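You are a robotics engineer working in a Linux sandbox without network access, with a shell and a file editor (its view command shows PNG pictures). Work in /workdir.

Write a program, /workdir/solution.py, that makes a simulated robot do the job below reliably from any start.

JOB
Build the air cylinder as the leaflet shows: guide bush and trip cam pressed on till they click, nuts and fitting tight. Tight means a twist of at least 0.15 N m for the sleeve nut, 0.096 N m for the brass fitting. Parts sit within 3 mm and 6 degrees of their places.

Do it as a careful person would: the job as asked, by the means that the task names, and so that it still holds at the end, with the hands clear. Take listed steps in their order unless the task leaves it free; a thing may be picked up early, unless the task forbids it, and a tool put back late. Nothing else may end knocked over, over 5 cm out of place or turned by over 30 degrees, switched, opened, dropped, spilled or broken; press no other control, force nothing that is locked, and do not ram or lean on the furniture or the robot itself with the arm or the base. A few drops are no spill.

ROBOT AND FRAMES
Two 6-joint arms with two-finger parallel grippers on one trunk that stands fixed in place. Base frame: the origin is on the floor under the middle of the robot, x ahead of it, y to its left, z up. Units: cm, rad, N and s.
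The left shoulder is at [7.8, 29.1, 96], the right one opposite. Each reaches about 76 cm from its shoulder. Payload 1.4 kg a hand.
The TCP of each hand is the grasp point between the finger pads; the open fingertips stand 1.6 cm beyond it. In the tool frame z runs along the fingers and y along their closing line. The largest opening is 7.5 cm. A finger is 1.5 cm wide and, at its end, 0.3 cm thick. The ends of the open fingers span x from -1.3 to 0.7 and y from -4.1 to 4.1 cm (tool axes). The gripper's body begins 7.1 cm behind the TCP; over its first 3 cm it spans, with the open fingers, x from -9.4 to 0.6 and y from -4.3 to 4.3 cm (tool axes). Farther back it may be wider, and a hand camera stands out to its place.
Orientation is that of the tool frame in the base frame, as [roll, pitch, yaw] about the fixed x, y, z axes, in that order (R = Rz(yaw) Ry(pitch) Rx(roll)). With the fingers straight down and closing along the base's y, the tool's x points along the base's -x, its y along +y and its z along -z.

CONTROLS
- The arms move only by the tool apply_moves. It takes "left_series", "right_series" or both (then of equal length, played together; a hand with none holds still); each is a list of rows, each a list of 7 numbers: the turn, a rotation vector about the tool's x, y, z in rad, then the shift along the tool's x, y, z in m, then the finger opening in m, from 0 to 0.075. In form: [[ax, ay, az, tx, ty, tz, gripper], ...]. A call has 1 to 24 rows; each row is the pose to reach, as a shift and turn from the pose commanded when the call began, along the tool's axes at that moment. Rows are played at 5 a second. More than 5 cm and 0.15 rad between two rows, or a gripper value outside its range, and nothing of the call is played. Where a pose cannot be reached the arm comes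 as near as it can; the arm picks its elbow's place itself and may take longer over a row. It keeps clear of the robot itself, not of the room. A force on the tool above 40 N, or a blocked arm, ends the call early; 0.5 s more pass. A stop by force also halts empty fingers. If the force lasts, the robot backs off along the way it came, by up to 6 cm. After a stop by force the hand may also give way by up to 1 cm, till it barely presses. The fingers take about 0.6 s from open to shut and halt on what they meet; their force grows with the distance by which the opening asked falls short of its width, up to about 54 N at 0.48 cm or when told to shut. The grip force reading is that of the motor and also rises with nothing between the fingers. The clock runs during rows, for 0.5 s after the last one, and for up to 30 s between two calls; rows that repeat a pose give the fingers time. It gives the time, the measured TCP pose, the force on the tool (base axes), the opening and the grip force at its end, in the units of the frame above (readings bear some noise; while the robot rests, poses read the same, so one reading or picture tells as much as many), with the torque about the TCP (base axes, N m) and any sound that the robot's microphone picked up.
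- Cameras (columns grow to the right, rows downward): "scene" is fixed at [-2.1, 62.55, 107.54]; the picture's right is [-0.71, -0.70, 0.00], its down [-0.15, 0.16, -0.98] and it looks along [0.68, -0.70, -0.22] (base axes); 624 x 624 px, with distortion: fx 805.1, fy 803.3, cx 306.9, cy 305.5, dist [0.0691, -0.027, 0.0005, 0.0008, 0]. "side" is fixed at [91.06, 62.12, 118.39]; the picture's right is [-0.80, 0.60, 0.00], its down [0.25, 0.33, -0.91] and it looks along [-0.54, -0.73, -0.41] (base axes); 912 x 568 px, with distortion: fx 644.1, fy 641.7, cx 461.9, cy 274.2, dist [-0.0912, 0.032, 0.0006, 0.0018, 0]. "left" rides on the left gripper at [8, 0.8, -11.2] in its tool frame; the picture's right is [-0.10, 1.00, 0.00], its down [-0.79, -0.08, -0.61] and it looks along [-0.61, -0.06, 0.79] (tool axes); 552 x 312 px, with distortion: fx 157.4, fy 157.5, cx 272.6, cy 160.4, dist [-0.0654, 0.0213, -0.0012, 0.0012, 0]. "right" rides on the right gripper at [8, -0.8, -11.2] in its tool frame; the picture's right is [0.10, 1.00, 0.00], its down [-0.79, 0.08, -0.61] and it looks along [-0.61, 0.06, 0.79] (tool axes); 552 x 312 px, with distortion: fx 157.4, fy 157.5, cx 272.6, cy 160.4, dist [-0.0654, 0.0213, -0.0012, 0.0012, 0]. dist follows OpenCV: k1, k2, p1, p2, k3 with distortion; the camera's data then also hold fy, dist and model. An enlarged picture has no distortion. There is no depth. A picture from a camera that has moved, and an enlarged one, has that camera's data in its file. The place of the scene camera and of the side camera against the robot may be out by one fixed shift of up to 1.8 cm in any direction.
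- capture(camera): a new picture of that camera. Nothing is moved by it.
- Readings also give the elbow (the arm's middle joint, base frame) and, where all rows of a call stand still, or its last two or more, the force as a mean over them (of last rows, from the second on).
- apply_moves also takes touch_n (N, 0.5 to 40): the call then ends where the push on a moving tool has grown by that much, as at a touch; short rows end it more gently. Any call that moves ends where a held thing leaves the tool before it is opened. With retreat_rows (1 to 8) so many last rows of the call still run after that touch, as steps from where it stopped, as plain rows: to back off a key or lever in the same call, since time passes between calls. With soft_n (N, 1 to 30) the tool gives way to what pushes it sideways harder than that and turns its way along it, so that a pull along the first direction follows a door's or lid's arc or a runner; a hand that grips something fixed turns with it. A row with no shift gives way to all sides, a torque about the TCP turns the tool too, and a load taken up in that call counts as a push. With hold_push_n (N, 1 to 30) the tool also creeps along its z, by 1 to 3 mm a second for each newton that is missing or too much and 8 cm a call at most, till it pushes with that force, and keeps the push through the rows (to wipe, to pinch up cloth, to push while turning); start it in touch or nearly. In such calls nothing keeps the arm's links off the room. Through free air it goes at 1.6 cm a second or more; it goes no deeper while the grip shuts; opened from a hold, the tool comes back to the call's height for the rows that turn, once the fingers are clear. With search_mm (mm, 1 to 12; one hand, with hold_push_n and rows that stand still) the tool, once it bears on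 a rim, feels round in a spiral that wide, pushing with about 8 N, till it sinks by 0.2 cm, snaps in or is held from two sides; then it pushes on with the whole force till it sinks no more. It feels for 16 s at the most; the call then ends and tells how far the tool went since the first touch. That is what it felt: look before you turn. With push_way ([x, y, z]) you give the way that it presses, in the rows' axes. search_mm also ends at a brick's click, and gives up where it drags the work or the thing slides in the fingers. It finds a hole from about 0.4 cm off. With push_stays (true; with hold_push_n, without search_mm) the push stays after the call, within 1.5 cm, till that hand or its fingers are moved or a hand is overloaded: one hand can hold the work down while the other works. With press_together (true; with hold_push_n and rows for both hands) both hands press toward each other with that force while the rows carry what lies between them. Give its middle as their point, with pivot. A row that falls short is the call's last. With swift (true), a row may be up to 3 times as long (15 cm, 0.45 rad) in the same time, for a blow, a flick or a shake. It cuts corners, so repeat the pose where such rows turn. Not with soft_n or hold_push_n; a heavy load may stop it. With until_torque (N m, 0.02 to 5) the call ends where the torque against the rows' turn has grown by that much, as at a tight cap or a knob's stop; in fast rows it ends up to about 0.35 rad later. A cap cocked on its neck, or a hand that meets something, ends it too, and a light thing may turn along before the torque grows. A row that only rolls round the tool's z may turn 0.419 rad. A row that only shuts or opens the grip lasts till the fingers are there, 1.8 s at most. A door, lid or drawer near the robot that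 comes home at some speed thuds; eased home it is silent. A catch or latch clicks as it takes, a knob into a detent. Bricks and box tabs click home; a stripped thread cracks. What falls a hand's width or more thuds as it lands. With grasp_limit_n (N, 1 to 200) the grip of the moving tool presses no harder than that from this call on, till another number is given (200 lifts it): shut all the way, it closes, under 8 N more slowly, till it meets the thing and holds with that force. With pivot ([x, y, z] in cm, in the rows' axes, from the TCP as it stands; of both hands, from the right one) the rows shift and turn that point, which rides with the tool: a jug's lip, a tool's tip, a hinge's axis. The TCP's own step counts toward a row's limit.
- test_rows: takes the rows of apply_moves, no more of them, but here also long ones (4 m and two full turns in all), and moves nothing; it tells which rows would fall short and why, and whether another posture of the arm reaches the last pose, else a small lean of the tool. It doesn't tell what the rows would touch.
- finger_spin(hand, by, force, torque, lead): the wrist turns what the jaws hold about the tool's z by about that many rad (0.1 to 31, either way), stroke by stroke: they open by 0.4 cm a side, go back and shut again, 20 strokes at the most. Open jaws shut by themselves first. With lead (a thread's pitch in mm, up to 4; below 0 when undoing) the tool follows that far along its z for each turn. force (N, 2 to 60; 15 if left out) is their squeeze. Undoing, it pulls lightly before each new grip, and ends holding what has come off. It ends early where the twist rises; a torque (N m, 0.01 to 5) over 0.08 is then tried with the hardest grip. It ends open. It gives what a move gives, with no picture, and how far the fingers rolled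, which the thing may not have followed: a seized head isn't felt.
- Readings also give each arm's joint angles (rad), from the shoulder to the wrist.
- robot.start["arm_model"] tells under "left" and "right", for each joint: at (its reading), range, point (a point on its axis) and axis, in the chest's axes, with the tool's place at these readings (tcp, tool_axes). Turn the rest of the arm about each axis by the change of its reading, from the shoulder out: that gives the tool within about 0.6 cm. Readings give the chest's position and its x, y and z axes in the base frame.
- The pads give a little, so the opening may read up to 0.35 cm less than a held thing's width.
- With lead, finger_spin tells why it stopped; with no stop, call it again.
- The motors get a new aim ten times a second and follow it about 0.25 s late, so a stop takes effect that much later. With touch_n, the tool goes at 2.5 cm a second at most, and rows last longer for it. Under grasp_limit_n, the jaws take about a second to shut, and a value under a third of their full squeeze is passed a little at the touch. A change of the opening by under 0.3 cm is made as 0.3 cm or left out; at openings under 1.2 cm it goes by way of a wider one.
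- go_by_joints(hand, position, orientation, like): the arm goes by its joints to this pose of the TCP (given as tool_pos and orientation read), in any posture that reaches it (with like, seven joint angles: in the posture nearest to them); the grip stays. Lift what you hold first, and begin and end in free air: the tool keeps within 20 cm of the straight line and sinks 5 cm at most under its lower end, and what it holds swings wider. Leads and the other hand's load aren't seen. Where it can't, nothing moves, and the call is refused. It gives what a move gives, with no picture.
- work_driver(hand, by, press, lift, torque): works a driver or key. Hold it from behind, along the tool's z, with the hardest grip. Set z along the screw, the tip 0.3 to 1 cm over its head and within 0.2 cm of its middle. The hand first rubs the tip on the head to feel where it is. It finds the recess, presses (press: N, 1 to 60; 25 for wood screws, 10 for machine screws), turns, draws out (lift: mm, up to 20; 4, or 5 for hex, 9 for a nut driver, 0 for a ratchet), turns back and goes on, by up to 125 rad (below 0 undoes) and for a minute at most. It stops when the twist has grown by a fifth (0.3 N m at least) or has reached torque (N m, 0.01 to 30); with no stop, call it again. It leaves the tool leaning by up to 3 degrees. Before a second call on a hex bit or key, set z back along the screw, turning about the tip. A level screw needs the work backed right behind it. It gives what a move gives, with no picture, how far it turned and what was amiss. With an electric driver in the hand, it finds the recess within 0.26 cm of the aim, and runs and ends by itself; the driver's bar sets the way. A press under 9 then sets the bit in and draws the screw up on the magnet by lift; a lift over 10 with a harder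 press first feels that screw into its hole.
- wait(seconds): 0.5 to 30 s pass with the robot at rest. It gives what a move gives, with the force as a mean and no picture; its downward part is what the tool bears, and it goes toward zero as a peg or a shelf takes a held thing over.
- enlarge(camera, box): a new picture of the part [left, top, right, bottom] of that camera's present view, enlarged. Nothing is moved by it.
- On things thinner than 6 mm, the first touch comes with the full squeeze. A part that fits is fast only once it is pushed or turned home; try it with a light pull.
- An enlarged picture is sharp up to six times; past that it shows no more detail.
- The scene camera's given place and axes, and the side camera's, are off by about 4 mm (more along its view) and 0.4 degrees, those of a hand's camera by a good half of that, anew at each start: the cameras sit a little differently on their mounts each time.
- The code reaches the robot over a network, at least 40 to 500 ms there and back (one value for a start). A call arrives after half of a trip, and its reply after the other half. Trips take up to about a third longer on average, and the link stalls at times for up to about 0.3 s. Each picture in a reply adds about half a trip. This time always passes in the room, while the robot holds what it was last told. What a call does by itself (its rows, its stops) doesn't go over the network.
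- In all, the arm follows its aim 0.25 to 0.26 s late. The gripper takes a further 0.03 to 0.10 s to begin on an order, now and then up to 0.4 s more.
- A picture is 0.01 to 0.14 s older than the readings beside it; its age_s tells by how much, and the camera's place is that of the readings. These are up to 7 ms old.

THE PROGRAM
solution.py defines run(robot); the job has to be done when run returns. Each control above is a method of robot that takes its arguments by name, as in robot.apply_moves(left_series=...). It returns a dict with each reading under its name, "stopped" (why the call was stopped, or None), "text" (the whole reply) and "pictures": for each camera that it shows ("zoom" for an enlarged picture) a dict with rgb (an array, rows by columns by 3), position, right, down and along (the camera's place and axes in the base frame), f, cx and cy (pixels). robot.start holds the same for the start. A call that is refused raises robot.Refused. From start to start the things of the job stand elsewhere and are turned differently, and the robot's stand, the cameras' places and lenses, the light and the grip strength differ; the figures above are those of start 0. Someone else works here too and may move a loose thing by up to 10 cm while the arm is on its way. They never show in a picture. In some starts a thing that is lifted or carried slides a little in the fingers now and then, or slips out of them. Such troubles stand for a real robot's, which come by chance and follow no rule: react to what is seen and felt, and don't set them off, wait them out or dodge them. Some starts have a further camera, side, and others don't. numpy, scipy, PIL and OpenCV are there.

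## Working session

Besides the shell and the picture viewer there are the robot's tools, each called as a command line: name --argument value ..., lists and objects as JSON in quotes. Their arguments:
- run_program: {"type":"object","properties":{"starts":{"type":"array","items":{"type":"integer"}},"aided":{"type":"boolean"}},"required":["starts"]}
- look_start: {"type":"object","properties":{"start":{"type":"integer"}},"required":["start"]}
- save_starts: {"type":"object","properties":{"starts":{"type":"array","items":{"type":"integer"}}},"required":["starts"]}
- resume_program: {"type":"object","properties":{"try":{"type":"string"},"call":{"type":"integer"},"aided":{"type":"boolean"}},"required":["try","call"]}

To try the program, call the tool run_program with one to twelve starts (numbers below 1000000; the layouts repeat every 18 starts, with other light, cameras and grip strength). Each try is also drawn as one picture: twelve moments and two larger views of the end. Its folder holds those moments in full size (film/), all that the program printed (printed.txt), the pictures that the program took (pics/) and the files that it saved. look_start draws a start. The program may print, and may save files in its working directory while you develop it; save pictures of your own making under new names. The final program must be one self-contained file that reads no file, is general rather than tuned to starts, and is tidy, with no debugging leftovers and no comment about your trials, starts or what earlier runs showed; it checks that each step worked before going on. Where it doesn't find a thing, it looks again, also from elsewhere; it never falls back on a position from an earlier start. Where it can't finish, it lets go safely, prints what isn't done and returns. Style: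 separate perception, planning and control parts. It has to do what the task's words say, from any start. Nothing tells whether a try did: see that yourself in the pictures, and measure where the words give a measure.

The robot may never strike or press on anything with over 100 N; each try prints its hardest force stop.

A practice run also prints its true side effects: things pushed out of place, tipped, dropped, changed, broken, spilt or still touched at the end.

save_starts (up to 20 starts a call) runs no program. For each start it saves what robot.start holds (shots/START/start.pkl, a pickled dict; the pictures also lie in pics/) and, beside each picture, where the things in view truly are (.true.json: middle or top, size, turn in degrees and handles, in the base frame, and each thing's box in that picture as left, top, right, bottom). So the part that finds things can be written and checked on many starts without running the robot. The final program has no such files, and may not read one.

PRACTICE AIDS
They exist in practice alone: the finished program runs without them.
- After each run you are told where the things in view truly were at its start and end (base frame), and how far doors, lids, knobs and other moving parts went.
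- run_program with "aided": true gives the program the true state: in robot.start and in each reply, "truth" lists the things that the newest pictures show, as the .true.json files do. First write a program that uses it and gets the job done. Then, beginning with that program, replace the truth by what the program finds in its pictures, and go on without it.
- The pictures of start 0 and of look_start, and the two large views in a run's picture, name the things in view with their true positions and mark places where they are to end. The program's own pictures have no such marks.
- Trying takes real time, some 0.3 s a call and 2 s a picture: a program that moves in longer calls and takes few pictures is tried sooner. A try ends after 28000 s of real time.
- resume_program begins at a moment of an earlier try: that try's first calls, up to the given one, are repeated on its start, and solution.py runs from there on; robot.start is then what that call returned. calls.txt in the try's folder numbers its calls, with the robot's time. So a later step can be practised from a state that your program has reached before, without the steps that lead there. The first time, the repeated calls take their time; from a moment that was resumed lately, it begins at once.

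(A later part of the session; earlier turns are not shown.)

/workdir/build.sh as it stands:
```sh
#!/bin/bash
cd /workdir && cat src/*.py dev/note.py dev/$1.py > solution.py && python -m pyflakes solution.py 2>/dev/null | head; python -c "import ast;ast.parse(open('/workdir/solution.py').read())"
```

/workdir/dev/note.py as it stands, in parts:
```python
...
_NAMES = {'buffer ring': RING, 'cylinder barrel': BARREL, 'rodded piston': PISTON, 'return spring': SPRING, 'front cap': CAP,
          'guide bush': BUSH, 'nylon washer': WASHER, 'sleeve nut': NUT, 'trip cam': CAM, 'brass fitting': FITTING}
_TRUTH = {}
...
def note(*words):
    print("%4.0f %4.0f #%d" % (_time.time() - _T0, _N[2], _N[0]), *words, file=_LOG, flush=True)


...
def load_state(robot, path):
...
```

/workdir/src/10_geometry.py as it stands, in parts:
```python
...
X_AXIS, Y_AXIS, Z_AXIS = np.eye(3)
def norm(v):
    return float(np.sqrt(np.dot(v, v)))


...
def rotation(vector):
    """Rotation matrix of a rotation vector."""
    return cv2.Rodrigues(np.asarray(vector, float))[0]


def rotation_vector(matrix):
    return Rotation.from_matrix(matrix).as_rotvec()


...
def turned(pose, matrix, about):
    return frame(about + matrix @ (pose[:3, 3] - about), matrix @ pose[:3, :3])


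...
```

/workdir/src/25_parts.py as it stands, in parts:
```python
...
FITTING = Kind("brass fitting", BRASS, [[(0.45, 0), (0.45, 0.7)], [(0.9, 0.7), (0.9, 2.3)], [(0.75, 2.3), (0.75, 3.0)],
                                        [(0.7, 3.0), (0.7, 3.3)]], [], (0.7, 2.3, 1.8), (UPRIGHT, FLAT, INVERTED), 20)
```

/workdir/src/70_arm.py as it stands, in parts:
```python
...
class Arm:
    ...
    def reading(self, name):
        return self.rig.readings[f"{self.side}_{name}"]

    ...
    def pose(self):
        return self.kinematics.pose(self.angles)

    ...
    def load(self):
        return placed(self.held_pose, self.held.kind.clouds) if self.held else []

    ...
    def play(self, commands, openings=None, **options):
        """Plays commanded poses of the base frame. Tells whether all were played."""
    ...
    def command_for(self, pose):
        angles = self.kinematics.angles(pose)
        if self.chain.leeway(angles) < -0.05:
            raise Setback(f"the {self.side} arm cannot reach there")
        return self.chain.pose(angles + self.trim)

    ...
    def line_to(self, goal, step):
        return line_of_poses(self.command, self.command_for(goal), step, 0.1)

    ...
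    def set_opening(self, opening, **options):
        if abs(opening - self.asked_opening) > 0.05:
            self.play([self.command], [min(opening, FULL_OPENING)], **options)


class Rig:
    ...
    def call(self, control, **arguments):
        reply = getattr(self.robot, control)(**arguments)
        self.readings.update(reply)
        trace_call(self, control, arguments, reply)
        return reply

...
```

```bash
cd /workdir && awk '/PLAN trip/{p=1} p' runs/017_start53/log.txt | grep -v "find \| hand \|travel\|settle" | sed 's/  */ /g' | cut -c1-230 | head -75
```

```text
 683 379 #227 PLAN trip cam 0.3 [r t9 l-10 r2 c0.0 at [-11.5 -19.2 1.2]] [r t9 l-10 r3 c0.3 at [ 0. 0. 16.7]]
 695 389 #234 lying trip cam merit 1.28 n 574 [ 0.007 -0.003 -0.013 0.002 -0.001 -0. ] | at [-11.5 -19.2 1.2] tilt 0.3 | true [-11.5 -19.2 1.2] tilt 0
 702 396 #237 grip trip cam width 2.37 of 2.40 force 16.9
 714 401 #242 held trip cam merit 1.18 n 449 [-0.117 0.003 -0.016 0.001 -0.001 0. ] spread 0.003 | at [-0.06 -0.03 19.4 ] tilt 0.2 | true [-0.1 0. 19.4] tilt 0
 723 408 #246 over read foot [ 0.014 0.031 16.961] F [-0.6, 0.0, 1.1] T [-0.02, 0.0, 0.0] w 2.37 true [ 0. 0.1 18.2] yaw 111.0 tilt 0 
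 726 409 #247 entered read foot [ 0.058 0.015 16.46 ] F [0.2, -0.2, 1.5] T [0.0, 0.0, 0.0] w 2.37 true [ 0. 0.1 17.6] yaw 111.0 tilt 0 
 733 411 #248 pushed 3 read foot [ 0.186 -0.106 15.69 ] F [-2.6, -1.8, 1.8] T [0.03, -0.01, 0.02] w 2.33 true [ 0.1 0. 16.9] yaw 111.0 tilt 1 
 741 413 #249 pushed 6 read foot [ 0.356 -0.21 15.613] F [-1.3, 0.8, 7.5] T [0.07, 0.16, 0.01] w 2.33 true [ 0.3 -0.1 16.9] yaw 111.0 tilt 2 
 749 415 #250 pushed 10 read foot [ 0.384 -0.285 15.537] F [-1.3, 0.5, 10.5] T [0.06, 0.1, 0.02] w 2.33 true [ 0.3 -0.2 16.9] yaw 111.0 tilt 2 
 757 417 #251 reply: None {'heard': 'snap'}
 757 417 #251 pushed 14 read foot [ 0.383 -0.345 15.379] F [-3.1, 1.4, 12.8] T [0.04, 0.22, 0.03] w 2.33 true [ 0.3 -0.2 16.8] yaw 111.0 tilt 1 
 761 419 #252 let go read foot [ 0.322 -0.111 16.945] F [-0.5, 0.1, 0.2] T [0.01, -0.02, 0.03] w 3.81 true [ 0.1 -0.1 16.8] yaw 111.0 tilt 0 
 765 419 #256 lying trip cam merit 1.19 n 607 [-0.256 0.255 0.232 0.019 0.023 -0. ] | at [ 0.1 -0.07 16.81] tilt 0.1 | true [ 0.1 -0.1 16.8] tilt 0
 765 419 #256 STATE cam
 765 419 #256 PLAN sleeve nut 0.3 [r t29 l60 r2 c0.0 at [ 12.5 -15.1 1.1]] [r t59 l60 r4 c0.3 at [-2.2 2.2 15.1]]
 780 431 #262 lying sleeve nut merit 0.72 n 497 [ 0.239 -0.144 -0.032 0.023 -0.002 -0.038] | at [ 12.7 -15.2 1.04] tilt 90.8 | true [ 12.7 -15.1 1.1] tilt 90
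 791 437 #264 grip sleeve nut width 2.11 of 2.20 force 16.8
 804 442 #269 held sleeve nut merit 0.72 n 472 [ 0.046 0.006 0.049 -0.003 -0.027 0.005] spread 0.004 | at [-2.15 2.16 18.96] tilt 1.2 | true [-2.1 2.1 19. ] tilt 1
 810 449 #272 over read foot [-2.154 2.187 15.066] F [-0.8, 1.2, 0.0] T [-0.01, -0.02, 0.01] w 2.11 true [-2.2 2.3 16.6] yaw 138.0 tilt 0 
 812 451 #273 entered read foot [-2.123 2.179 14.507] F [0.0, 0.0, 2.3] T [-0.03, 0.03, -0.02] w 2.11 true [-2.2 2.3 16. ] yaw 138.0 tilt 1 
 819 453 #274 pushed 3 read foot [-2.072 2.016 14.131] F [-3.2, -0.6, 3.5] T [0.08, -0.03, 0.01] w 2.11 true [-2.2 2.2 15.7] yaw 138.0 tilt 0 
 825 455 #275 pushed 6 read foot [-2.045 1.968 14.093] F [-4.2, -0.2, 6.2] T [0.02, 0.04, 0.0] w 2.11 true [-2.2 2.2 15.7] yaw 138.0 tilt 0 
 833 455 #279 held sleeve nut merit 0.71 n 384 [ 0.017 0.039 -0.138 0.008 -0.034 -0.013] spread 0.005 | at [-2.22 2.25 15.7 ] tilt 3.7 | true [-2.2 2.2 15.7] tilt 0
 833 455 #279 first turn 0.4
 841 460 #280 first turn read foot [-2.23 2.041 14.143] F [-0.5, -2.9, -0.7] T [-0.04, -0.09, 0.05] w 2.11 true [-2.2 2.2 15.7] yaw 115.0 tilt 0 
 844 460 #281 pulled 0.35 read foot [-2.275 2.125 14.18 ] F [-1.6, -2.1, -1.2] T [0.02, -0.11, 0.03] w 2.11 true [-2.2 2.2 15.7] yaw 115.0 tilt 0 
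 851 463 #282 pushed back read foot [-2.218 2.091 14.112] F [-1.1, 0.9, 4.3] T [0.1, -0.03, -0.02] w 2.11 true [-2.2 2.2 15.7] yaw 115.0 tilt 0 
 853 465 #283 let go read foot [-1.963 2.343 17.787] F [0.8, -0.2, -0.4] T [-0.01, -0.03, 0.06] w 3.63 true [-2.2 2.2 15.7] yaw 115.0 tilt 0 
 858 465 #287 lying sleeve nut merit 0.76 n 753 [ 0.058 -0.046 0.022 0.078 0.004 -0.003] | at [-2.2 2.21 15.69] tilt 0.9 | true [-2.2 2.2 15.7] tilt 0
 859 465 #287 stroke [l t70 l70 r4 c0.0 at [-2.2 2.2 16.2]] 0.7853981633974483 1.308996938995747
 873 479 #294 lying sleeve nut merit 0.75 n 739 [ 0.01 -0.036 -0.031 -0.033 -0.016 -0. ] | at [-2.19 2.17 15.66] tilt 1.3 | true [-2.2 2.2 15.7] tilt 0
 889 490 #298 turn 0 0 True miss [-0.16 -0.213 -0.3 -0.031 -0.004 -0.017] F [-2.7, 1.1, 3.6] T [-0.03, 0.1, 0.02] w 2.11 true [-2.2 2.2 15.6] yaw -2.0 tilt 0 
 906 499 #302 turn 1 0 True miss [-0.023 -0.193 -1.327 -0.02 -0.017 -0.016] F [-2.3, -1.2, 4.0] T [-0.02, 0.06, 0.02] w 2.15 true [-2.2 2.2 15.6] yaw -118.0 tilt 0 
 927 508 #306 turn 2 0 True miss [-0.026 -0.181 -1.707 -0.018 -0.009 0.001] F [0.0, -2.8, 4.7] T [0.01, 0.03, -0.01] w 2.11 true [-2.2 2.2 15.6] yaw 133.0 tilt 0 
 952 517 #310 turn 3 0 True miss [ 0.026 0.095 -2.19 -0.001 -0.012 -0.005] F [-0.6, -2.9, 5.1] T [-0.01, 0.02, -0.01] w 2.07 true [-2.2 2.2 15.6] yaw 43.0 tilt 0 
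 976 526 #314 reply: stopped in row 10 (left hand): the held thing left the tool; the commanded pose is now the measured one {}
 976 526 #314 turn 4 0 False miss [-1.411 0.685 -1.964 0.093 0.028 0.82 ] F [-2.1, 2.2, 0.5] T [-0.08, -0.07, 0.0] w 1.15 true [-2.2 2.2 15.5] yaw 0.0 tilt 0 
 998 534 #318 turn 5 1 True miss [-0.036 0.009 -0.029 0.005 -0.001 -0.001] F [-3.5, 1.0, 0.6] T [-0.03, 0.0, 0.03] w 2.15 true [-2.2 2.2 15.5] yaw -116.0 tilt 0 
1018 543 #322 turn 6 1 True miss [-0.045 0.087 -0.141 0.009 -0. 0.007] F [-3.6, 0.9, 0.1] T [-0.03, -0.04, 0.04] w 2.15 true [-2.2 2.2 15.5] yaw 132.0 tilt 0 
1035 551 #326 turn 7 1 True miss [-0.061 0.01 -0.031 0.002 0.001 0.004] F [-2.5, -1.0, -0.2] T [0.07, 0.02, 0.06] w 2.15 true [-2.2 2.2 15.5] yaw 19.0 tilt 0 
1053 560 #330 turn 8 1 True miss [-0.047 0.039 -0.047 0.004 -0. -0. ] F [-3.9, -0.5, -0.7] T [0.02, 0.02, 0.07] w 2.15 true [-2.2 2.2 15.4] yaw -94.0 tilt 0 
1067 569 #334 turn 9 1 True miss [-0.031 0.02 -0.042 0.002 0.001 0.004] F [-4.2, 1.3, -0.1] T [0.06, -0.07, 0.03] w 2.15 true [-2.2 2.2 15.4] yaw 152.0 tilt 0 
1081 578 #338 turn 10 1 True miss [ 0.014 0.111 -0.126 0.004 0. 0.002] F [-4.4, -0.3, 0.0] T [0.01, -0.05, 0.08] w 2.11 true [-2.2 2.2 15.4] yaw 42.0 tilt 0 
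1094 586 #342 turn 11 1 True miss [-0.012 0.077 -0.187 0.01 0.001 0.004] F [-4.5, -1.1, 0.2] T [0.01, -0.06, 0.05] w 2.15 true [-2.2 2.2 15.3] yaw -72.0 tilt 0 
1111 595 #346 turn 12 1 True miss [-0.079 0.04 0.016 0.002 -0.003 0. ] F [-0.1, -2.8, -0.2] T [0.01, 0.08, 0.05] w 2.15 true [-2.2 2.2 15.3] yaw 177.0 tilt 0 
1138 604 #350 turn 13 1 True miss [-0.014 0.098 -0.134 0.008 -0.001 0.005] F [-3.8, -0.9, -0.4] T [0.08, -0.01, 0.05] w 2.15 true [-2.2 2.2 15.3] yaw 64.0 tilt 0 
1164 613 #354 turn 14 1 True miss [-0.026 0.101 -0.11 0.002 0.002 -0.002] F [-4.3, 0.5, -0.2] T [0.01, -0.05, 0.03] w 2.15 true [-2.2 2.2 15.2] yaw -47.0 tilt 0 
1189 622 #358 turn 15 1 True miss [-0.028 0.049 -0.129 0.005 -0.004 0.006] F [-3.1, -1.0, -0.2] T [0.02, -0.04, 0.03] w 2.15 true [-2.2 2.2 15.2] yaw -162.0 tilt 0 
1212 631 #362 turn 16 1 True miss [-0. 0.147 -0.189 0.011 -0.001 0.002] F [-3.8, -1.1, -1.1] T [0.01, -0.09, 0.05] w 2.15 true [-2.2 2.2 15.2] yaw 87.0 tilt 0 
1233 640 #366 turn 17 1 True miss [-0.006 0.111 -0.04 0.003 0.001 -0.001] F [-4.4, -1.5, -0.1] T [0.0, -0.01, 0.04] w 2.15 true [-2.2 2.2 15.1] yaw -26.0 tilt 0 
1250 648 #370 turn 18 1 True miss [-0.036 0.028 -0.094 0.006 -0.003 0.003] F [-3.6, 0.1, -1.3] T [0.01, -0.06, 0.07] w 2.15 true [-2.2 2.2 15.1] yaw -138.0 tilt 0 
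1267 657 #374 turn 19 1 True miss [-0.039 0.041 -0.034 0.001 -0. 0.002] F [-3.1, -1.3, -0.5] T [0.03, 0.06, 0.04] w 2.11 true [-2.2 2.2 15.1] yaw 107.0 tilt 0 
1288 668 #378 turn 20 1 True miss [-0.016 0.161 -0.156 0.004 0.003 0.003] F [-3.2, -0.2, -0.2] T [0.03, 0.02, 0.07] w 2.15 true [-2.2 2.2 15.1] yaw 40.0 tilt 0 
1309 678 #382 turn 21 1 True miss [-0.029 0.111 -0.044 0.002 0.003 0.003] F [-2.8, 0.3, -0.4] T [-0.01, 0.01, 0.1] w 2.15 true [-2.2 2.2 15.1] yaw 24.0 tilt 0 
1333 690 #386 turn 22 1 True miss [-0.026 0.111 -0.022 0.003 0.006 -0.001] F [-1.6, -1.2, 0.4] T [-0.02, -0.01, 0.0] w 2.15 true [-2.2 2.2 15.1] yaw 20.0 tilt 0 
1355 701 #390 turn 23 1 True miss [ 0.006 0.17 -0.021 0.007 0.01 0.003] F [-3.2, -0.7, -0.6] T [-0.03, -0.05, 0.06] w 2.11 true [-2.2 2.2 15.1] yaw 17.0 tilt 0 
1378 712 #394 turn 24 1 True miss [-0.022 0.123 -0.041 -0.002 0.005 0.005] F [-3.9, 0.5, 0.2] T [0.0, -0.04, 0.04] w 2.11 true [-2.2 2.2 15.1] yaw 15.0 tilt 0 
1407 724 #398 turn 25 1 True miss [ 0. 0.134 -0.067 -0.001 0.006 0.001] F [-1.9, -0.7, -0.4] T [0.0, 0.03, 0.03] w 2.11 true [-2.2 2.2 15. ] yaw 12.0 tilt 0 
1438 736 #402 turn 26 1 True miss [-0.006 0.161 -0.128 0.004 0.008 0.003] F [-3.6, 1.3, 0.0] T [0.02, -0.04, 0.1] w 2.11 true [-2.2 2.2 15. ] yaw 8.0 tilt 0 
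1471 746 #406 turn 27 1 True miss [-0.006 0.18 0.003 0.005 0.006 0.004] F [-1.9, -1.3, -0.9] T [0.01, 0.04, 0.04] w 2.11 true [-2.2 2.2 15. ] yaw 5.0 tilt 0 
1506 757 #410 turn 28 1 True miss [ 0.006 0.221 -0.063 0.005 0.01 0. ] F [-3.9, -0.5, 0.0] T [0.01, -0.09, 0.09] w 2.11 true [-2.2 2.3 15. ] yaw 2.0 tilt 0 
1539 768 #414 turn 29 1 True miss [-0.02 0.083 0.01 -0.001 0.006 -0.002] F [-4.2, 0.5, 0.2] T [0.03, 0.03, 0.03] w 2.11 true [-2.2 2.3 15. ] yaw 0.0 tilt 0 
1567 778 #418 turn 30 1 True miss [ 0.013 0.292 -0.025 0.003 0.008 0.006] F [-3.0, 0.4, -0.6] T [0.04, -0.02, 0.07] w 2.11 true [-2.2 2.3 15. ] yaw -3.0 tilt 0 
1598 789 #422 turn 31 1 True miss [ 0.012 0.203 -0.017 0.001 0.008 0.003] F [-3.5, 0.7, 0.4] T [0.01, -0.02, 0.04] w 2.11 true [-2.2 2.3 15. ] yaw -5.0 tilt 0 
1637 801 #426 turn 32 1 True miss [ 0.027 0.2 -0.032 0.007 0.009 0.001] F [-3.7, 1.2, 0.1] T [-0.04, 0.0, 0.03] w 2.15 true [-2.2 2.3 15. ] yaw -8.0 tilt 0 
1671 813 #430 turn 33 1 True miss [ 0.061 0.244 -0.016 -0.001 0.007 0.004] F [-4.6, 2.0, -0.2] T [0.01, -0.05, 0.01] w 2.15 true [-2.2 2.3 15. ] yaw -10.0 tilt 0 
1695 825 #434 turn 34 1 True miss [ 0.027 0.231 -0.034 0.005 0.008 -0.001] F [-2.2, 0.1, -0.5] T [0.0, -0.02, 0.04] w 2.15 true [-2.2 2.3 15. ] yaw -11.0 tilt 0 
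1712 834 #438 reply: stopped in row 10 (left hand): the torque grew by the amount asked; the commanded pose is now the measured one {}
1712 834 #438 turn 35 1 False miss [-0.911 -0.282 -0.004 -0.007 0.009 0.957] F [-0.6, -0.5, 1.0] T [-0.02, 0.01, -0.04] w 2.11 true [-2.2 2.3 15. ] yaw -14.0 tilt 0 
1735 844 #442 turn 36 2 True miss [-0.058 0.067 -0.047 0.009 0.002 0.011] F [-3.4, 0.4, -0.9] T [0.0, -0.06, 0.08] w 2.15 true [-2.2 2.3 15. ] yaw -15.0 tilt 0 
1762 855 #446 turn 37 2 True miss [-0.041 0.137 -0.037 0.008 0.002 0.02 ] F [-2.9, 0.2, 0.0] T [0.05, -0.04, 0.13] w 2.15 true [-2.2 2.3 15. ] yaw -16.0 tilt 0 
1790 865 #450 turn 38 2 True miss [-0.05 0.14 -0.085 0.005 0.004 0.013] F [-3.4, 0.6, 0.0] T [0.05, -0.04, 0.09] w 2.15 true [-2.2 2.3 15. ] yaw -19.0 tilt 0 
1813 876 #454 turn 39 2 True miss [-0.042 0.089 -0.07 0.004 0.002 0.015] F [-2.9, -2.4, 0.1] T [-0.04, 0.04, 0.04] w 2.15 true [-2.2 2.3 15. ] yaw -20.0 tilt 0 
1839 887 #458 turn 40 2 True miss [-0.05 0.117 -0.041 0.008 0.003 0.017] F [-4.2, 2.3, 0.6] T [0.02, -0.04, 0.06] w 2.11 true [-2.2 2.3 15. ] yaw -22.0 tilt 0 
1862 898 #462 turn 41 2 True miss [-0.04 0.167 -0.04 0.009 0.008 0.02 ] F [-3.5, 1.2, -0.1] T [0.01, -0.07, 0.1] w 2.11 true [-2.2 2.3 15. ] yaw -24.0 tilt 0 
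```

```bash
cd /workdir
cat > dev/e11.py <<'E'
def truth_of(kind, near):
    ts = [t for t in _TRUTH["now"] if _NAMES.get(t["name"]) is kind]
    if not ts: return "true none"
    t = min(ts, key=lambda t: norm(t["centre"] - _TRUTH["origin"] - near))
    return "true %s yaw %s tilt %s" % ((t["centre"] - _TRUTH["origin"]).round(2), t.get("yaw"), t.get("tilt"))

def run(robot):
    job = load_state(robot, '/workdir/runs/017_start44/state_0_56.pkl')
    job.rig.readings.update(robot.start)
    arm, kind = job.rig.arms[1], FITTING
    arm.command, arm.asked_opening = arm.read_pose, 0
    job.rig.call("wait", seconds=0.5)
    start = arm.pose
    centre = np.array([0, -6.37, 4.15])
    centre[:2] += start[:2, 1] * ((start[:3, 3] - centre) @ start[:3, 1])
    note("start", start[:3, 3], centre, truth_of(kind, centre))
    def at(a): return turned(start, rotation(-Z_AXIS * a), centre)
    def status(*what):
        note(*what, "read turn %.3f" % -rotation_vector(arm.pose[:3, :3] @ start[:3, :3].T)[2], "F", arm.reading("wrist_force"), "T", arm.reading("torque"), "w", arm.opening, arm.reading("gripper_force"), truth_of(kind, centre))
    for k, (squeeze, limit) in enumerate([(25, None), (200, 0.12), (200, 0.16), (200, 0.2), (200, 0.25), (200, None), (200, None), (200, None)]):
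        arm.set_opening(2.7)
        arm.play(arm.line_to(at(0), 1))
        arm.set_opening(0, grasp_limit_n=squeeze)
        status("shut", squeeze, limit)
        if limit:
            arm.play([arm.command_for(at(a)) for a in np.arange(0.06, 0.91, 0.06)], until_torque=limit)
            status("   limit")
        else:
            for a in np.arange(0.12, 0.9, 0.12):
                arm.play([arm.command_for(at(a))] * 2)
                status("   step %.2f" % a)
        if "crack" in job.rig.readings["text"]: break
    arm.set_opening(2.7)
    status("end")
E
./build.sh e11; (for i in $(seq 1 12); do sleep 20; top -b -n1 | head -12 | tail -7 | cut -c1-100; done > /tmp/top.txt 2>&1 &) ; nproc
```

```text
2
```

resume_program --try "017_start44" --call 168 --aided true

```text
start 44: the program ran to its end; ended at 325 s after 58 calls; force stops 0; side effects: none; picture: runs/018_start44/film.png
truly, at the start (base frame, cm): buffer ring middle [58.0, -8.0, 75.3], turned -110.0 degrees; cylinder barrel middle [42.8, 12.2, 79.0], turned 155.0 degrees; rodded piston middle [71.9, 9.5, 75.3], turned -98.0 degrees; return spring middle [61.7, 5.6, 77.8], turned -93.0 degrees; front cap middle [45.4, 2.5, 76.4], turned 123.0 degrees; nylon washer middle [36.6, -6.2, 75.9], turned -90.0 degrees; nylon washer middle [36.6, -11.4, 75.9], turned -90.0 degrees; nylon washer middle [36.6, -16.6, 75.9], turned -90.0 degrees; nylon washer middle [36.6, -21.8, 75.9], turned -90.0 degrees; guide bush middle [31.3, 7.9, 75.7], turned 123.0 degrees; sleeve nut middle [30.2, -30.5, 75.9], turned 160.0 degrees; sleeve nut middle [34.4, -39.2, 75.9], turned -23.0 degrees; sleeve nut middle [35.8, -2.5, 75.9], turned 52.0 degrees; sleeve nut middle [37.6, -32.8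, 75.9], turned -88.0 degrees; trip cam middle [53.8, -37.5, 76.0], turned -95.0 degrees; brass fitting middle [31.7, -17.7, 75.7], turned -15.0 degrees
truly, at the end (base frame, cm): buffer ring middle [58.0, -8.0, 75.3], turned -110.0 degrees; cylinder barrel middle [42.8, 12.2, 79.0], turned 155.0 degrees; rodded piston middle [71.9, 9.5, 75.3], turned -98.0 degrees; return spring middle [61.7, 5.6, 77.8], turned -93.0 degrees; front cap middle [45.4, 2.5, 76.4], turned 123.0 degrees; nylon washer middle [36.6, -6.2, 75.9], turned -90.0 degrees; nylon washer middle [36.6, -11.4, 75.9], turned -90.0 degrees; nylon washer middle [36.6, -16.6, 75.9], turned -90.0 degrees; nylon washer middle [36.6, -21.8, 75.9], turned -90.0 degrees; guide bush middle [31.3, 7.9, 75.7], turned 123.0 degrees; sleeve nut middle [30.2, -30.3, 75.9], turned 72.0 degrees; sleeve nut middle [34.5, -38.9, 75.9], turned 66.0 degrees; sleeve nut middle [36.0, -2.6, 75.9], turned -35.0 degrees; sleeve nut middle [37.9, -32.8, 75.9], turned 0.0 degrees; trip cam middle [53.8, -37.5, 76.0], turned -95.0 degrees; brass fitting middle [49.1, -20.3, 79.0], turned -130.0 degrees
```

```bash
cd /workdir; cat runs/018_start44/log.txt | sed 's/  */ /g' | cut -c1-200; sed -n 1,8p /tmp/top.txt;  grep -c . /tmp/top.txt; awk '$9>5' /tmp/top.txt | grep -v PID | head
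```

```text
 352 264 #57 start [-0.267 -6.387 5.114] [-0.169 -6.513 4.15 ] true [ 0. -6.3 4.2] yaw -111.0 tilt 0
 356 267 #60 shut 25 None read turn -0.008 F [-2.3, -0.1, 0.3] T [0.0, 0.0, 0.0] w 1.67 20.9 true [ 0. -6.3 4.2] yaw -111.0 tilt 0
 357 268 #61 step 0.12 read turn 0.100 F [2.7, -0.6, 1.6] T [-0.09, 0.04, 0.11] w 1.68 21.9 true [ 0. -6.3 4.2] yaw -117.0 tilt 0
 359 269 #62 step 0.24 read turn 0.218 F [2.5, -0.9, 2.1] T [-0.08, 0.04, 0.13] w 1.68 21.4 true [ 0. -6.3 4.2] yaw -121.0 tilt 0
 361 270 #63 step 0.36 read turn 0.339 F [3.4, -1.6, 1.7] T [-0.11, 0.03, 0.16] w 1.67 21.0 true [ 0. -6.3 4.2] yaw -124.0 tilt 0
 363 271 #64 step 0.48 read turn 0.456 F [2.2, -1.4, 1.2] T [-0.08, 0.08, 0.13] w 1.67 21.6 true [ 0. -6.3 4.2] yaw -129.0 tilt 0
 365 272 #65 step 0.60 read turn 0.573 F [1.6, 1.0, 1.2] T [-0.07, 0.04, 0.09] w 1.68 21.9 true [ 0. -6.3 4.2] yaw -130.0 tilt 0
 367 273 #66 step 0.72 read turn 0.698 F [-1.3, 0.3, 1.0] T [-0.04, -0.04, 0.04] w 1.68 21.4 true [ 0. -6.3 4.2] yaw -130.0 tilt 0
 368 274 #67 step 0.84 read turn 0.811 F [1.9, -0.8, 1.5] T [-0.05, -0.05, 0.16] w 1.69 22.0 true [ 0. -6.3 4.2] yaw -130.0 tilt 0
 372 278 #70 shut 200 0.12 read turn -0.006 F [-1.4, 0.0, 0.5] T [-0.04, 0.02, 0.03] w 1.64 57.4 true [ 0. -6.3 4.2] yaw -130.0 tilt 0
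 374 280 #71 reply: stopped in row 2 (right hand): the torque grew by the amount asked; the commanded pose is now the measured one {}
 374 280 #71 limit read turn 0.009 F [-3.7, -0.4, -0.4] T [0.04, -0.21, -0.1] w 1.64 56.7 true [ 0. -6.3 4.2] yaw -129.0 tilt 0
 376 282 #74 shut 200 0.16 read turn -0.001 F [3.9, -1.4, 1.1] T [0.03, -0.02, 0.01] w 1.66 57.3 true [ 0. -6.3 4.2] yaw -129.0 tilt 0
 378 283 #75 reply: stopped in row 3 (right hand): the torque grew by the amount asked; the commanded pose is now the measured one {}
 378 283 #75 limit read turn 0.026 F [-4.9, 0.1, 0.3] T [0.02, -0.23, -0.16] w 1.66 56.9 true [ 0. -6.3 4.2] yaw -129.0 tilt 0
 381 286 #78 shut 200 0.2 read turn -0.001 F [-2.1, 0.1, -0.6] T [0.13, -0.05, -0.02] w 1.64 57.2 true [ 0. -6.3 4.2] yaw -129.0 tilt 0
 383 288 #79 reply: stopped in row 3 (right hand): the torque grew by the amount asked; the commanded pose is now the measured one {}
 383 288 #79 limit read turn 0.028 F [-4.8, 0.2, -1.3] T [-0.02, -0.11, -0.12] w 1.64 56.4 true [ 0. -6.3 4.2] yaw -129.0 tilt 0
 386 290 #82 shut 200 0.25 read turn 0.001 F [-0.2, -0.1, 2.2] T [0.02, -0.04, 0.02] w 1.64 57.0 true [ 0. -6.3 4.2] yaw -129.0 tilt 0
 389 291 #83 reply: stopped in row 3 (right hand): the torque grew by the amount asked; the commanded pose is now the measured one {}
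 389 291 #83 limit read turn 0.040 F [-4.5, -0.3, -1.8] T [0.07, -0.13, -0.09] w 1.64 56.9 true [ 0. -6.3 4.2] yaw -129.0 tilt 0
 392 294 #86 shut 200 None read turn -0.001 F [0.2, -0.5, 1.0] T [-0.03, 0.03, 0.0] w 1.64 56.9 true [ 0. -6.3 4.2] yaw -129.0 tilt 0
 394 295 #87 step 0.12 read turn 0.083 F [-2.0, -0.9, 1.6] T [-0.17, -0.06, 0.39] w 1.66 57.4 true [ 0. -6.3 4.2] yaw -130.0 tilt 0
 395 296 #88 step 0.24 read turn 0.196 F [1.9, -0.6, 2.3] T [-0.2, 0.03, 0.36] w 1.66 56.8 true [ 0. -6.3 4.2] yaw -130.0 tilt 0
 397 297 #89 step 0.36 read turn 0.324 F [2.5, -0.9, 3.1] T [-0.09, -0.06, 0.24] w 1.64 57.7 true [ 0. -6.3 4.2] yaw -130.0 tilt 0
 399 298 #90 step 0.48 read turn 0.449 F [4.0, -1.7, 3.6] T [-0.2, 0.13, 0.37] w 1.64 57.0 true [ 0. -6.3 4.2] yaw -130.0 tilt 0
 400 299 #91 step 0.60 read turn 0.561 F [2.8, -0.9, 3.6] T [-0.22, 0.15, 0.4] w 1.66 57.1 true [ 0. -6.3 4.2] yaw -130.0 tilt 0
 402 300 #92 step 0.72 read turn 0.684 F [2.6, -2.3, 4.1] T [-0.27, 0.22, 0.3] w 1.66 57.1 true [ 0. -6.3 4.2] yaw -130.0 tilt 0
 404 301 #93 step 0.84 read turn 0.809 F [0.5, -0.6, 3.0] T [-0.13, 0.02, 0.31] w 1.64 57.5 true [ 0. -6.3 4.2] yaw -130.0 tilt 0
 408 305 #96 shut 200 None read turn -0.000 F [0.7, -0.9, 2.1] T [0.0, -0.02, 0.04] w 1.64 56.5 true [ 0. -6.3 4.2] yaw -130.0 tilt 0
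 409 306 #97 step 0.12 read turn 0.081 F [4.1, 0.1, 2.2] T [-0.23, 0.12, 0.41] w 1.64 57.0 true [ 0. -6.3 4.2] yaw -130.0 tilt 0
 411 307 #98 step 0.24 read turn 0.191 F [1.5, 0.3, 2.4] T [-0.16, -0.08, 0.35] w 1.66 56.6 true [ 0. -6.3 4.2] yaw -130.0 tilt 0
 413 308 #99 step 0.36 read turn 0.326 F [2.8, 0.4, 2.2] T [-0.23, 0.08, 0.26] w 1.64 56.9 true [ 0. -6.3 4.2] yaw -130.0 tilt 0
 415 310 #100 step 0.48 read turn 0.446 F [2.3, -1.1, 2.4] T [-0.17, 0.16, 0.41] w 1.64 56.6 true [ 0. -6.3 4.2] yaw -130.0 tilt 0
 416 310 #101 step 0.60 read turn 0.555 F [1.2, -0.1, 1.8] T [-0.17, 0.07, 0.39] w 1.66 56.9 true [ 0. -6.3 4.2] yaw -130.0 tilt 0
 418 312 #102 step 0.72 read turn 0.681 F [1.9, -0.1, 1.3] T [-0.14, 0.01, 0.29] w 1.66 57.0 true [ 0. -6.3 4.2] yaw -130.0 tilt 0
 420 312 #103 step 0.84 read turn 0.806 F [-0.8, -0.5, 1.0] T [-0.13, -0.04, 0.21] w 1.64 56.4 true [ 0. -6.3 4.2] yaw -130.0 tilt 0
 423 317 #106 shut 200 None read turn -0.004 F [-3.0, -0.4, -0.1] T [0.05, -0.25, -0.1] w 1.64 57.0 true [ 0. -6.3 4.2] yaw -130.0 tilt 0
 425 318 #107 step 0.12 read turn 0.081 F [2.7, 0.6, 1.8] T [-0.22, 0.1, 0.42] w 1.64 57.0 true [ 0. -6.3 4.2] yaw -130.0 tilt 0
 426 319 #108 step 0.24 read turn 0.198 F [3.0, 0.0, 3.8] T [-0.25, 0.02, 0.42] w 1.66 57.4 true [ 0. -6.3 4.2] yaw -130.0 tilt 0
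 428 320 #109 step 0.36 read turn 0.326 F [3.2, -0.3, 2.3] T [-0.28, 0.08, 0.33] w 1.64 57.2 true [ 0. -6.3 4.2] yaw -130.0 tilt 0
 430 321 #110 step 0.48 read turn 0.437 F [-1.9, 0.1, 0.8] T [-0.06, -0.02, 0.46] w 1.64 56.8 true [ 0. -6.3 4.2] yaw -130.0 tilt 0
 433 322 #111 step 0.60 read turn 0.563 F [4.3, -1.0, 2.4] T [-0.23, 0.23, 0.48] w 1.66 57.0 true [ 0. -6.3 4.2] yaw -130.0 tilt 0
 434 323 #112 step 0.72 read turn 0.684 F [1.4, -0.4, 2.3] T [-0.19, 0.01, 0.26] w 1.66 56.6 true [ 0. -6.3 4.2] yaw -130.0 tilt 0
 436 324 #113 step 0.84 read turn 0.802 F [1.2, -0.9, 2.1] T [-0.09, 0.05, 0.25] w 1.64 57.4 true [ 0. -6.3 4.2] yaw -130.0 tilt 0
 437 325 #114 end read turn 0.831 F [0.5, -0.4, 0.6] T [-0.01, 0.03, 0.01] w 2.74 0.1 true [ 0. -6.3 4.2] yaw -130.0 tilt 0

  PID USER      PR  NI    VIRT    RES    SHR S  %CPU  %MEM     TIME+ COMMAND
    1 root      10 -10   62320  11788   9308 S   0.0   0.3   0:32.87 process_a+
    2 root      20   0       0      0      0 S   0.0   0.0   0:00.02 kthreadd
    3 root      20   0       0      0      0 S   0.0   0.0   0:00.00 pool_work+
    4 root       0 -20       0      0      0 I   0.0   0.0   0:00.00 kworker/R+
    5 root       0 -20       0      0      0 I   0.0   0.0   0:00.00 kworker/R+

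72
```

```bash
cd /workdir
ls runs/017_start53/film runs/017_start53/fits | tr '\n' ' '; grep "cap\|washer" runs/017_start53/log.txt runs/017_start46/log.txt | grep -v find | sed 's/  */ /g' | cut -c1-230; tail -5 runs/017_start53/log.txt | cut -c1-250;  awk '/PLAN sleeve/{p=1} p' runs/017_start46/log.txt | grep -v "find \| hand \|travel\|settle" | sed 's/  */ /g; s/miss \[[^]]*\]//' | cut -c1-150 | awk 'NR<14 || NR%3==0'
```

```text
runs/017_start53/film: 00_0s.png 01_24s.png 02_60s.png 03_114s.png 04_170s.png 05_242s.png 06_309s.png 07_434s.png 08_539s.png 09_667s.png 10_927s.png 11_994s.png  runs/017_start53/fits: 0061.jpg 0070.jpg 0077.jpg 0082.jpg 0090.jpg 0094.jpg 0102.jpg 0108.jpg 0115.jpg 0120.jpg 0129.jpg 0135.jpg 0142.jpg 0147.jpg 0157.jpg 0163.jpg 0172.jpg 0182.jpg 0188.jpg 0196.jpg 0207.jpg 0213.jpg 0220.jpg 0227.jpg 0234.jpg 0242.jpg 0256.jpg 0262.jpg 0269.jpg 0279.jpg 0287.jpg 0294.jpg 0502.jpg runs/017_start53/log.txt: 583 309 #182 PLAN front cap 0.1 [r t20 l20 r2 c0.0 at [-5. 15. 1.6]] [r t20 l20 r7 c0.1 at [ 0. 0. 12.8]]
runs/017_start53/log.txt: 592 315 #188 lying front cap merit 0.79 n 2231 [0.007 0.01 0.007 0.001 0. 0.005] | at [-4.99 15. 1.59] tilt 0.1 | true [-5. 15. 1.6] tilt 0
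runs/017_start53/log.txt: 598 324 #191 grip front cap width 5.77 of 5.80 force 24.4
runs/017_start53/log.txt: 610 329 #196 held front cap merit 0.74 n 2260 [-0.103 0.007 0.028 0.002 -0.002 0.01 ] spread 0.003 | at [-0.18 0.19 19.68] tilt 0.4 | true [-0.2 0.1 19.7] tilt 0
runs/017_start53/log.txt: 634 348 #207 lying front cap merit 0.74 n 2214 [0.006 0.021 0.002 0. 0. 0.001] | at [ 0.01 0.02 12.8 ] tilt 0.0 | true [ 0. 0. 12.8] tilt 0
runs/017_start53/log.txt: 638 348 #207 PLAN washer 2.3 [r t0 l0 r2 c1.1 at [-12.5 7.8 1.1]] [r t0 l0 r2 c1.0 at [-2.2 2.2 14. ]]
runs/017_start53/log.txt: 650 363 #213 lying washer merit 1.04 n 338 [ 0.002 -0.016 -0.012 0.031 -0.004 -0. ] | at [-12.5 7.78 1.09] tilt 1.8 | true [-12.5 7.8 1.1] tilt 0
runs/017_start53/log.txt: 655 369 #215 grip washer width 1.52 of 1.60 force 15.3
runs/017_start53/log.txt: 668 373 #220 held washer merit 0.94 n 245 [ 0.077 -0.014 -0.081 -0.008 0.027 0. ] spread 0.004 | at [-2.2 2.27 16.68] tilt 1.1 | true [-2.2 2.3 16.7] tilt 1
runs/017_start53/log.txt: 682 379 #227 lying washer merit 1.06 n 239 [-0.045 0.06 -0.025 -0.002 -0.005 -0. ] | at [-2.24 2.26 13.37] tilt 0.3 | true [-2.2 2.3 13.4] tilt 0
runs/017_start46/log.txt: 640 352 #211 PLAN front cap 0.6 [r t39 l40 r10 c0.1 at [10.2 4. 1.6]] [r t40 l40 r7 c0.5 at [ 0. 0. 12.8]]
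runs/017_start46/log.txt: 651 360 #217 lying front cap merit 0.76 n 2754 [-0.006 0.01 0.007 0.002 -0.003 0.001] | at [10.19 4.01 1.6 ] tilt 0.1 | true [10.2 4. 1.6] tilt 0
runs/017_start46/log.txt: 669 374 #222 grip front cap width 5.80 of 5.80 force 21.3
runs/017_start46/log.txt: 684 376 #227 held front cap merit 0.81 n 2725 [0.046 0. 0.114 0.002 0.006 0.007] spread 0.003 | at [ 0.26 -0.37 19.09] tilt 1.0 | true [ 0.3 -0.4 19.1] tilt 1
runs/017_start46/log.txt: 710 389 #235 lying front cap merit 0.68 n 2483 [-0.025 0.034 -0.003 -0.001 0.001 0.004] | at [-0.03 0.03 12.8 ] tilt 0.1 | true [ 0. 0. 12.8] tilt 0
runs/017_start46/log.txt: 715 389 #235 PLAN washer 2.4 [r t29 l-30 r2 c1.1 at [-12.5 7.8 1.1]] [r t29 l-30 r4 c1.3 at [-2.2 2.2 14. ]]
runs/017_start46/log.txt: 732 406 #241 lying washer merit 0.94 n 393 [ 0.011 -0.004 -0.017 0.009 0.039 -0. ] | at [-12.49 7.8 1.08] tilt 2.3 | true [-12.5 7.8 1.1] tilt 0
runs/017_start46/log.txt: 742 417 #246 grip washer width 1.53 of 1.60 force 14.9
runs/017_start46/log.txt: 752 420 #251 held washer merit 0.98 n 144 [ 0.015 -0.009 0.132 -0.029 -0.027 -0.018] spread 0.015 | at [-2.38 2.62 17.99] tilt 2.8 | true [-2.3 2.6 18.2] tilt 2
runs/017_start46/log.txt: 771 432 #262 lying washer merit 1.04 n 273 [ 0.021 0.036 -0.033 0.014 -0.007 0. ] | at [-2.18 2.24 13.37] tilt 0.9 | true [-2.2 2.2 13.4] tilt 0
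2015  964 #486 turn 47 2 True miss [-0.02   0.141  0.028  0.003  0.007  0.007] F [-3.7, 0.8, 0.7] T [0.02, -0.09, 0.12] w 2.11 true [-2.2  2.3 15. ] yaw -32.0 tilt 0 
2042  975 #490 turn 48 2 True miss [-0.026  0.178 -0.119  0.01   0.011  0.014] F [-3.9, 0.7, -0.1] T [0.0, -0.01, 0.06] w 2.11 true [-2.2  2.3 15. ] yaw -34.0 tilt 0 
2068  986 #494 turn 49 2 True miss [-0.028  0.18  -0.062  0.006  0.01   0.01 ] F [-4.2, 2.2, 1.2] T [0.04, -0.09, 0.04] w 2.11 true [-2.2  2.3 15. ] yaw -34.0 tilt 0 
2078  993 #500 hand left doubt 0.24 share 0.26 found 138 [-0.002  0.018  0.011  0.002  0.002  0.002]
2082  993 #502 lying sleeve nut merit 0.70 n 663 [-0.056 -0.028 -0.436 -0.013  0.009 -0.001] | at [-2.26  2.17 15.07] tilt 0.9 | true [-2.2  2.3 15. ] tilt 0
 838 465 #288 PLAN sleeve nut 0.9 [r t9 l-80 r2 c0.0 at [-13.3 -25.4 1.1]] [r t80 l-80 r6 c0.7 at [-2.2 2.2 15.1]]
 850 475 #294 lying sleeve nut merit 0.81 n 585 [ 0.033 0.21 0.001 -0.001 -0.001 -0.006] | at [-13.3 -25.19 1.08] tilt 89.5 | true [-13.3 -25.2 1.1] t
 855 482 #297 grip sleeve nut width 2.11 of 2.20 force 16.0
 870 490 #303 held sleeve nut merit 0.83 n 515 [ 0.067 0.01 -0.052 -0.003 0.01 -0.013] spread 0.003 | at [-2.07 2.04 20.46] tilt 0.9 | true [-2. 2.1 2
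 873 494 #304 over read foot [-2.224 2.219 15.156] F [-0.1, -0.8, -0.3] T [-0.05, 0.05, -0.05] w 2.11 true [-2.1 2.2 16.7] yaw 161.0 tilt 1 
 875 495 #305 entered read foot [-2.188 2.242 14.627] F [-0.3, 0.6, -0.2] T [0.04, 0.04, -0.03] w 2.11 true [-2.1 2.2 16.1] yaw 161.0 tilt 1 
 879 497 #306 pushed 3 read foot [-2.128 2.227 14.111] F [-3.2, -2.8, 2.3] T [0.04, 0.06, -0.01] w 2.11 true [-2.2 2.2 15.7] yaw 162.0 tilt 0 
 884 499 #307 pushed 6 read foot [-1.989 2.306 14.015] F [-6.5, -5.7, 5.3] T [0.02, 0.01, -0.1] w 2.11 true [-2.2 2.2 15.7] yaw 162.0 tilt 0 
 890 499 #311 held sleeve nut merit 0.74 n 566 [ 0.087 -0.005 -0.134 0.001 -0.039 0.009] spread 0.003 | at [-2.17 2.43 15.62] tilt 1.5 | true [-2.2 2.
 890 499 #311 first turn 0
 893 502 #312 pulled 0.35 read foot [-1.969 2.275 14.051] F [-2.5, -1.5, 3.1] T [-0.06, -0.03, -0.02] w 2.11 true [-2.2 2.2 15.7] yaw 162.0 tilt 0 
 899 504 #313 pushed back read foot [-1.982 2.312 14.014] F [-4.0, -5.8, 4.0] T [-0.03, -0.05, -0.03] w 2.11 true [-2.2 2.2 15.7] yaw 162.0 tilt 0 
 901 506 #314 let go read foot [-1.874 2.144 18.439] F [0.9, 0.1, -0.6] T [0.03, 0.0, -0.01] w 3.63 true [-2.2 2.2 15.7] yaw 162.0 tilt 0 
 908 506 #318 stroke [l t80 l80 r4 c0.0 at [-2.2 2.2 16.2]] 0.7853981633974483 1.308996938995747
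 971 548 #337 turn 1 0 True  F [-0.2, -2.3, 5.1] T [0.11, 0.07, 0.06] w 2.11 true [-2.2 2.2 15.6] yaw -74.0 tilt 0 
1019 565 #345 turn 3 1 True  F [0.9, -3.2, 3.1] T [0.0, 0.16, 0.01] w 2.14 true [-2.2 2.2 15.6] yaw 87.0 tilt 0 
1068 591 #357 turn 6 1 True  F [-2.0, -4.9, -0.7] T [0.06, 0.07, 0.08] w 2.1 true [-2.2 2.2 15.5] yaw 108.0 tilt 0 
1108 617 #369 turn 9 1 True  F [-1.3, -4.4, -0.6] T [0.02, 0.06, 0.01] w 2.14 true [-2.2 2.2 15.4] yaw 131.0 tilt 0 
1170 643 #381 turn 12 1 True  F [-0.8, -6.1, -0.1] T [0.01, 0.03, 0.04] w 2.14 true [-2.2 2.2 15.3] yaw 154.0 tilt 0 
1232 669 #393 turn 15 1 True  F [-0.1, -5.6, -0.3] T [0.03, 0.14, -0.02] w 2.14 true [-2.2 2.3 15.2] yaw 177.0 tilt 0 
1281 695 #405 turn 18 1 True  F [-2.2, -4.3, -1.5] T [-0.02, 0.06, 0.02] w 2.14 true [-2.2 2.3 15.1] yaw -161.0 tilt 0 
1313 710 #413 turn 20 1 False  F [-1.9, 2.1, -0.4] T [-0.07, -0.01, -0.12] w 2.13 true [-2.2 2.3 15.1] yaw 71.0 tilt 0 
1377 740 #425 turn 23 2 True  F [-2.9, -1.9, -1.1] T [0.01, -0.01, 0.06] w 2.11 true [-2.2 2.3 15.1] yaw 57.0 tilt 0 
1458 772 #437 turn 26 2 True  F [-1.2, -3.0, -0.3] T [-0.02, 0.06, 0.07] w 2.11 true [-2.2 2.3 15.1] yaw 45.0 tilt 0 
1548 804 #449 turn 29 2 True  F [-3.0, 0.3, 0.2] T [0.02, -0.08, 0.07] w 2.16 true [-2.2 2.3 15. ] yaw 32.0 tilt 0 
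1588 819 #457 turn 31 3 True  F [-1.5, -2.1, -1.2] T [-0.03, 0.04, 0.04] w 2.13 true [-2.2 2.3 15. ] yaw 23.0 tilt 0 
1684 851 #469 turn 34 3 True  F [-1.4, -1.4, 0.1] T [0.02, 0.05, 0.02] w 2.11 true [-2.2 2.3 15. ] yaw 13.0 tilt 0 
1750 884 #481 turn 37 3 True  F [-2.9, -1.7, 0.6] T [0.02, 0.05, 0.11] w 2.11 true [-2.2 2.3 15. ] yaw 5.0 tilt 0 
1830 915 #493 turn 40 3 True  F [-1.5, -2.9, -1.2] T [0.0, 0.1, 0.09] w 2.11 true [-2.2 2.3 15. ] yaw -3.0 tilt 0 
1895 947 #505 turn 43 3 True  F [-2.7, -2.8, -0.3] T [-0.01, 0.02, 0.09] w 2.11 true [-2.2 2.3 15. ] yaw -9.0 tilt 0 
1975 980 #517 turn 46 3 True  F [1.1, -0.4, 0.0] T [0.09, -0.03, -0.02] w 2.16 true [-2.2 2.3 15. ] yaw -13.0 tilt 0 
2053 1012 #529 turn 49 3 True  F [-3.7, -1.4, 1.0] T [0.03, -0.05, 0.09] w 2.14 true [-2.2 2.3 15. ] yaw -17.0 tilt 0 
```

save_starts --starts '[100,257,1003,4711,9999,12345,54321,100001,250000,333337,500003,777777,900001,999999]'

```text
shots/100: start.pkl, pics/000_scene.true.json, pics/000_right.true.json, pics/000_left.true.json, pics/000_side.true.json
shots/257: start.pkl, pics/000_scene.true.json, pics/000_right.true.json, pics/000_left.true.json, pics/000_side.true.json
shots/1003: start.pkl, pics/000_scene.true.json, pics/000_right.true.json, pics/000_left.true.json, pics/000_side.true.json
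shots/4711: start.pkl, pics/000_scene.true.json, pics/000_right.true.json, pics/000_left.true.json, pics/000_side.true.json
shots/9999: start.pkl, pics/000_scene.true.json, pics/000_right.true.json, pics/000_left.true.json, pics/000_side.true.json
shots/12345: start.pkl, pics/000_scene.true.json, pics/000_right.true.json, pics/000_left.true.json, pics/000_side.true.json
shots/54321: start.pkl, pics/000_scene.true.json, pics/000_right.true.json, pics/000_left.true.json, pics/000_side.true.json
shots/100001: start.pkl, pics/000_scene.true.json, pics/000_right.true.json, pics/000_left.true.json, pics/000_side.true.json
shots/250000: start.pkl, pics/000_scene.true.json, pics/000_right.true.json, pics/000_left.true.json, pics/000_side.true.json
shots/333337: start.pkl, pics/000_scene.true.json, pics/000_right.true.json, pics/000_left.true.json, pics/000_side.true.json
shots/500003: start.pkl, pics/000_scene.true.json, pics/000_right.true.json, pics/000_left.true.json, pics/000_side.true.json
shots/777777: start.pkl, pics/000_scene.true.json, pics/000_right.true.json, pics/000_left.true.json, pics/000_side.true.json
shots/900001: start.pkl, pics/000_scene.true.json, pics/000_right.true.json, pics/000_left.true.json, pics/000_side.true.json
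shots/999999: start.pkl, pics/000_scene.true.json, pics/000_right.true.json, pics/000_left.true.json, pics/000_side.true.json
```

```bash
cd /workdir && python - <<'E'
import pickle, numpy as np, cv2
np.set_printoptions(precision=1, suppress=True)
for s in [100,257,1003,4711,9999,12345,54321,100001,250000,333337,500003,777777,900001,999999]:
    d=pickle.load(open(f'shots/{s}/start.pkl','rb'))
    p=d['pictures']
    print(s, s%18, {k:(np.array(v['position']).round(0).tolist(), round(v['f'])) for k,v in p.items() if k in('scene','side')})
a=cv2.imread('runs/017_start53/fits/0502.jpg'); print(a.shape)
E
ls runs/017_start53/pics | tail -8
```

```text
100 10 {'scene': ([20.0, -74.0, 133.0], 602), 'side': ([-0.0, 69.0, 116.0], 716)}
257 5 {'scene': ([-7.0, -87.0, 112.0], 639), 'side': ([55.0, -88.0, 112.0], 716)}
1003 13 {'scene': ([55.0, 64.0, 159.0], 685), 'side': ([25.0, -83.0, 125.0], 705)}
4711 13 {'scene': ([64.0, -61.0, 161.0], 664), 'side': ([20.0, -91.0, 115.0], 716)}
9999 9 {'scene': ([75.0, -73.0, 139.0], 842), 'side': ([5.0, 71.0, 109.0], 716)}
12345 15 {'scene': ([14.0, -99.0, 149.0], 783), 'side': ([44.0, 85.0, 117.0], 716)}
54321 15 {'scene': ([73.0, 46.0, 155.0], 575), 'side': ([30.0, -79.0, 106.0], 716)}
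100001 11 {'scene': ([72.0, 57.0, 149.0], 575), 'side': ([10.0, -75.0, 114.0], 716)}
250000 16 {'scene': ([25.0, -16.0, 178.0], 616), 'side': ([31.0, 79.0, 110.0], 704)}
333337 13 {'scene': ([15.0, -78.0, 137.0], 586), 'side': ([13.0, 60.0, 108.0], 713)}
500003 17 {'scene': ([73.0, -51.0, 151.0], 702), 'side': ([14.0, 65.0, 124.0], 716)}
777777 15 {'scene': ([35.0, -69.0, 135.0], 669), 'side': ([4.0, 77.0, 125.0], 716)}
900001 1 {'scene': ([25.0, -101.0, 158.0], 842), 'side': ([8.0, 71.0, 127.0], 716)}
999999 9 {'scene': ([66.0, 74.0, 177.0], 842), 'side': ([8.0, -74.0, 119.0], 716)}
(260, 780, 3)
547_left.json
547_left.png
548_zoom.json
548_zoom.png
549_zoom.json
549_zoom.png
550_zoom.json
550_zoom.png
```

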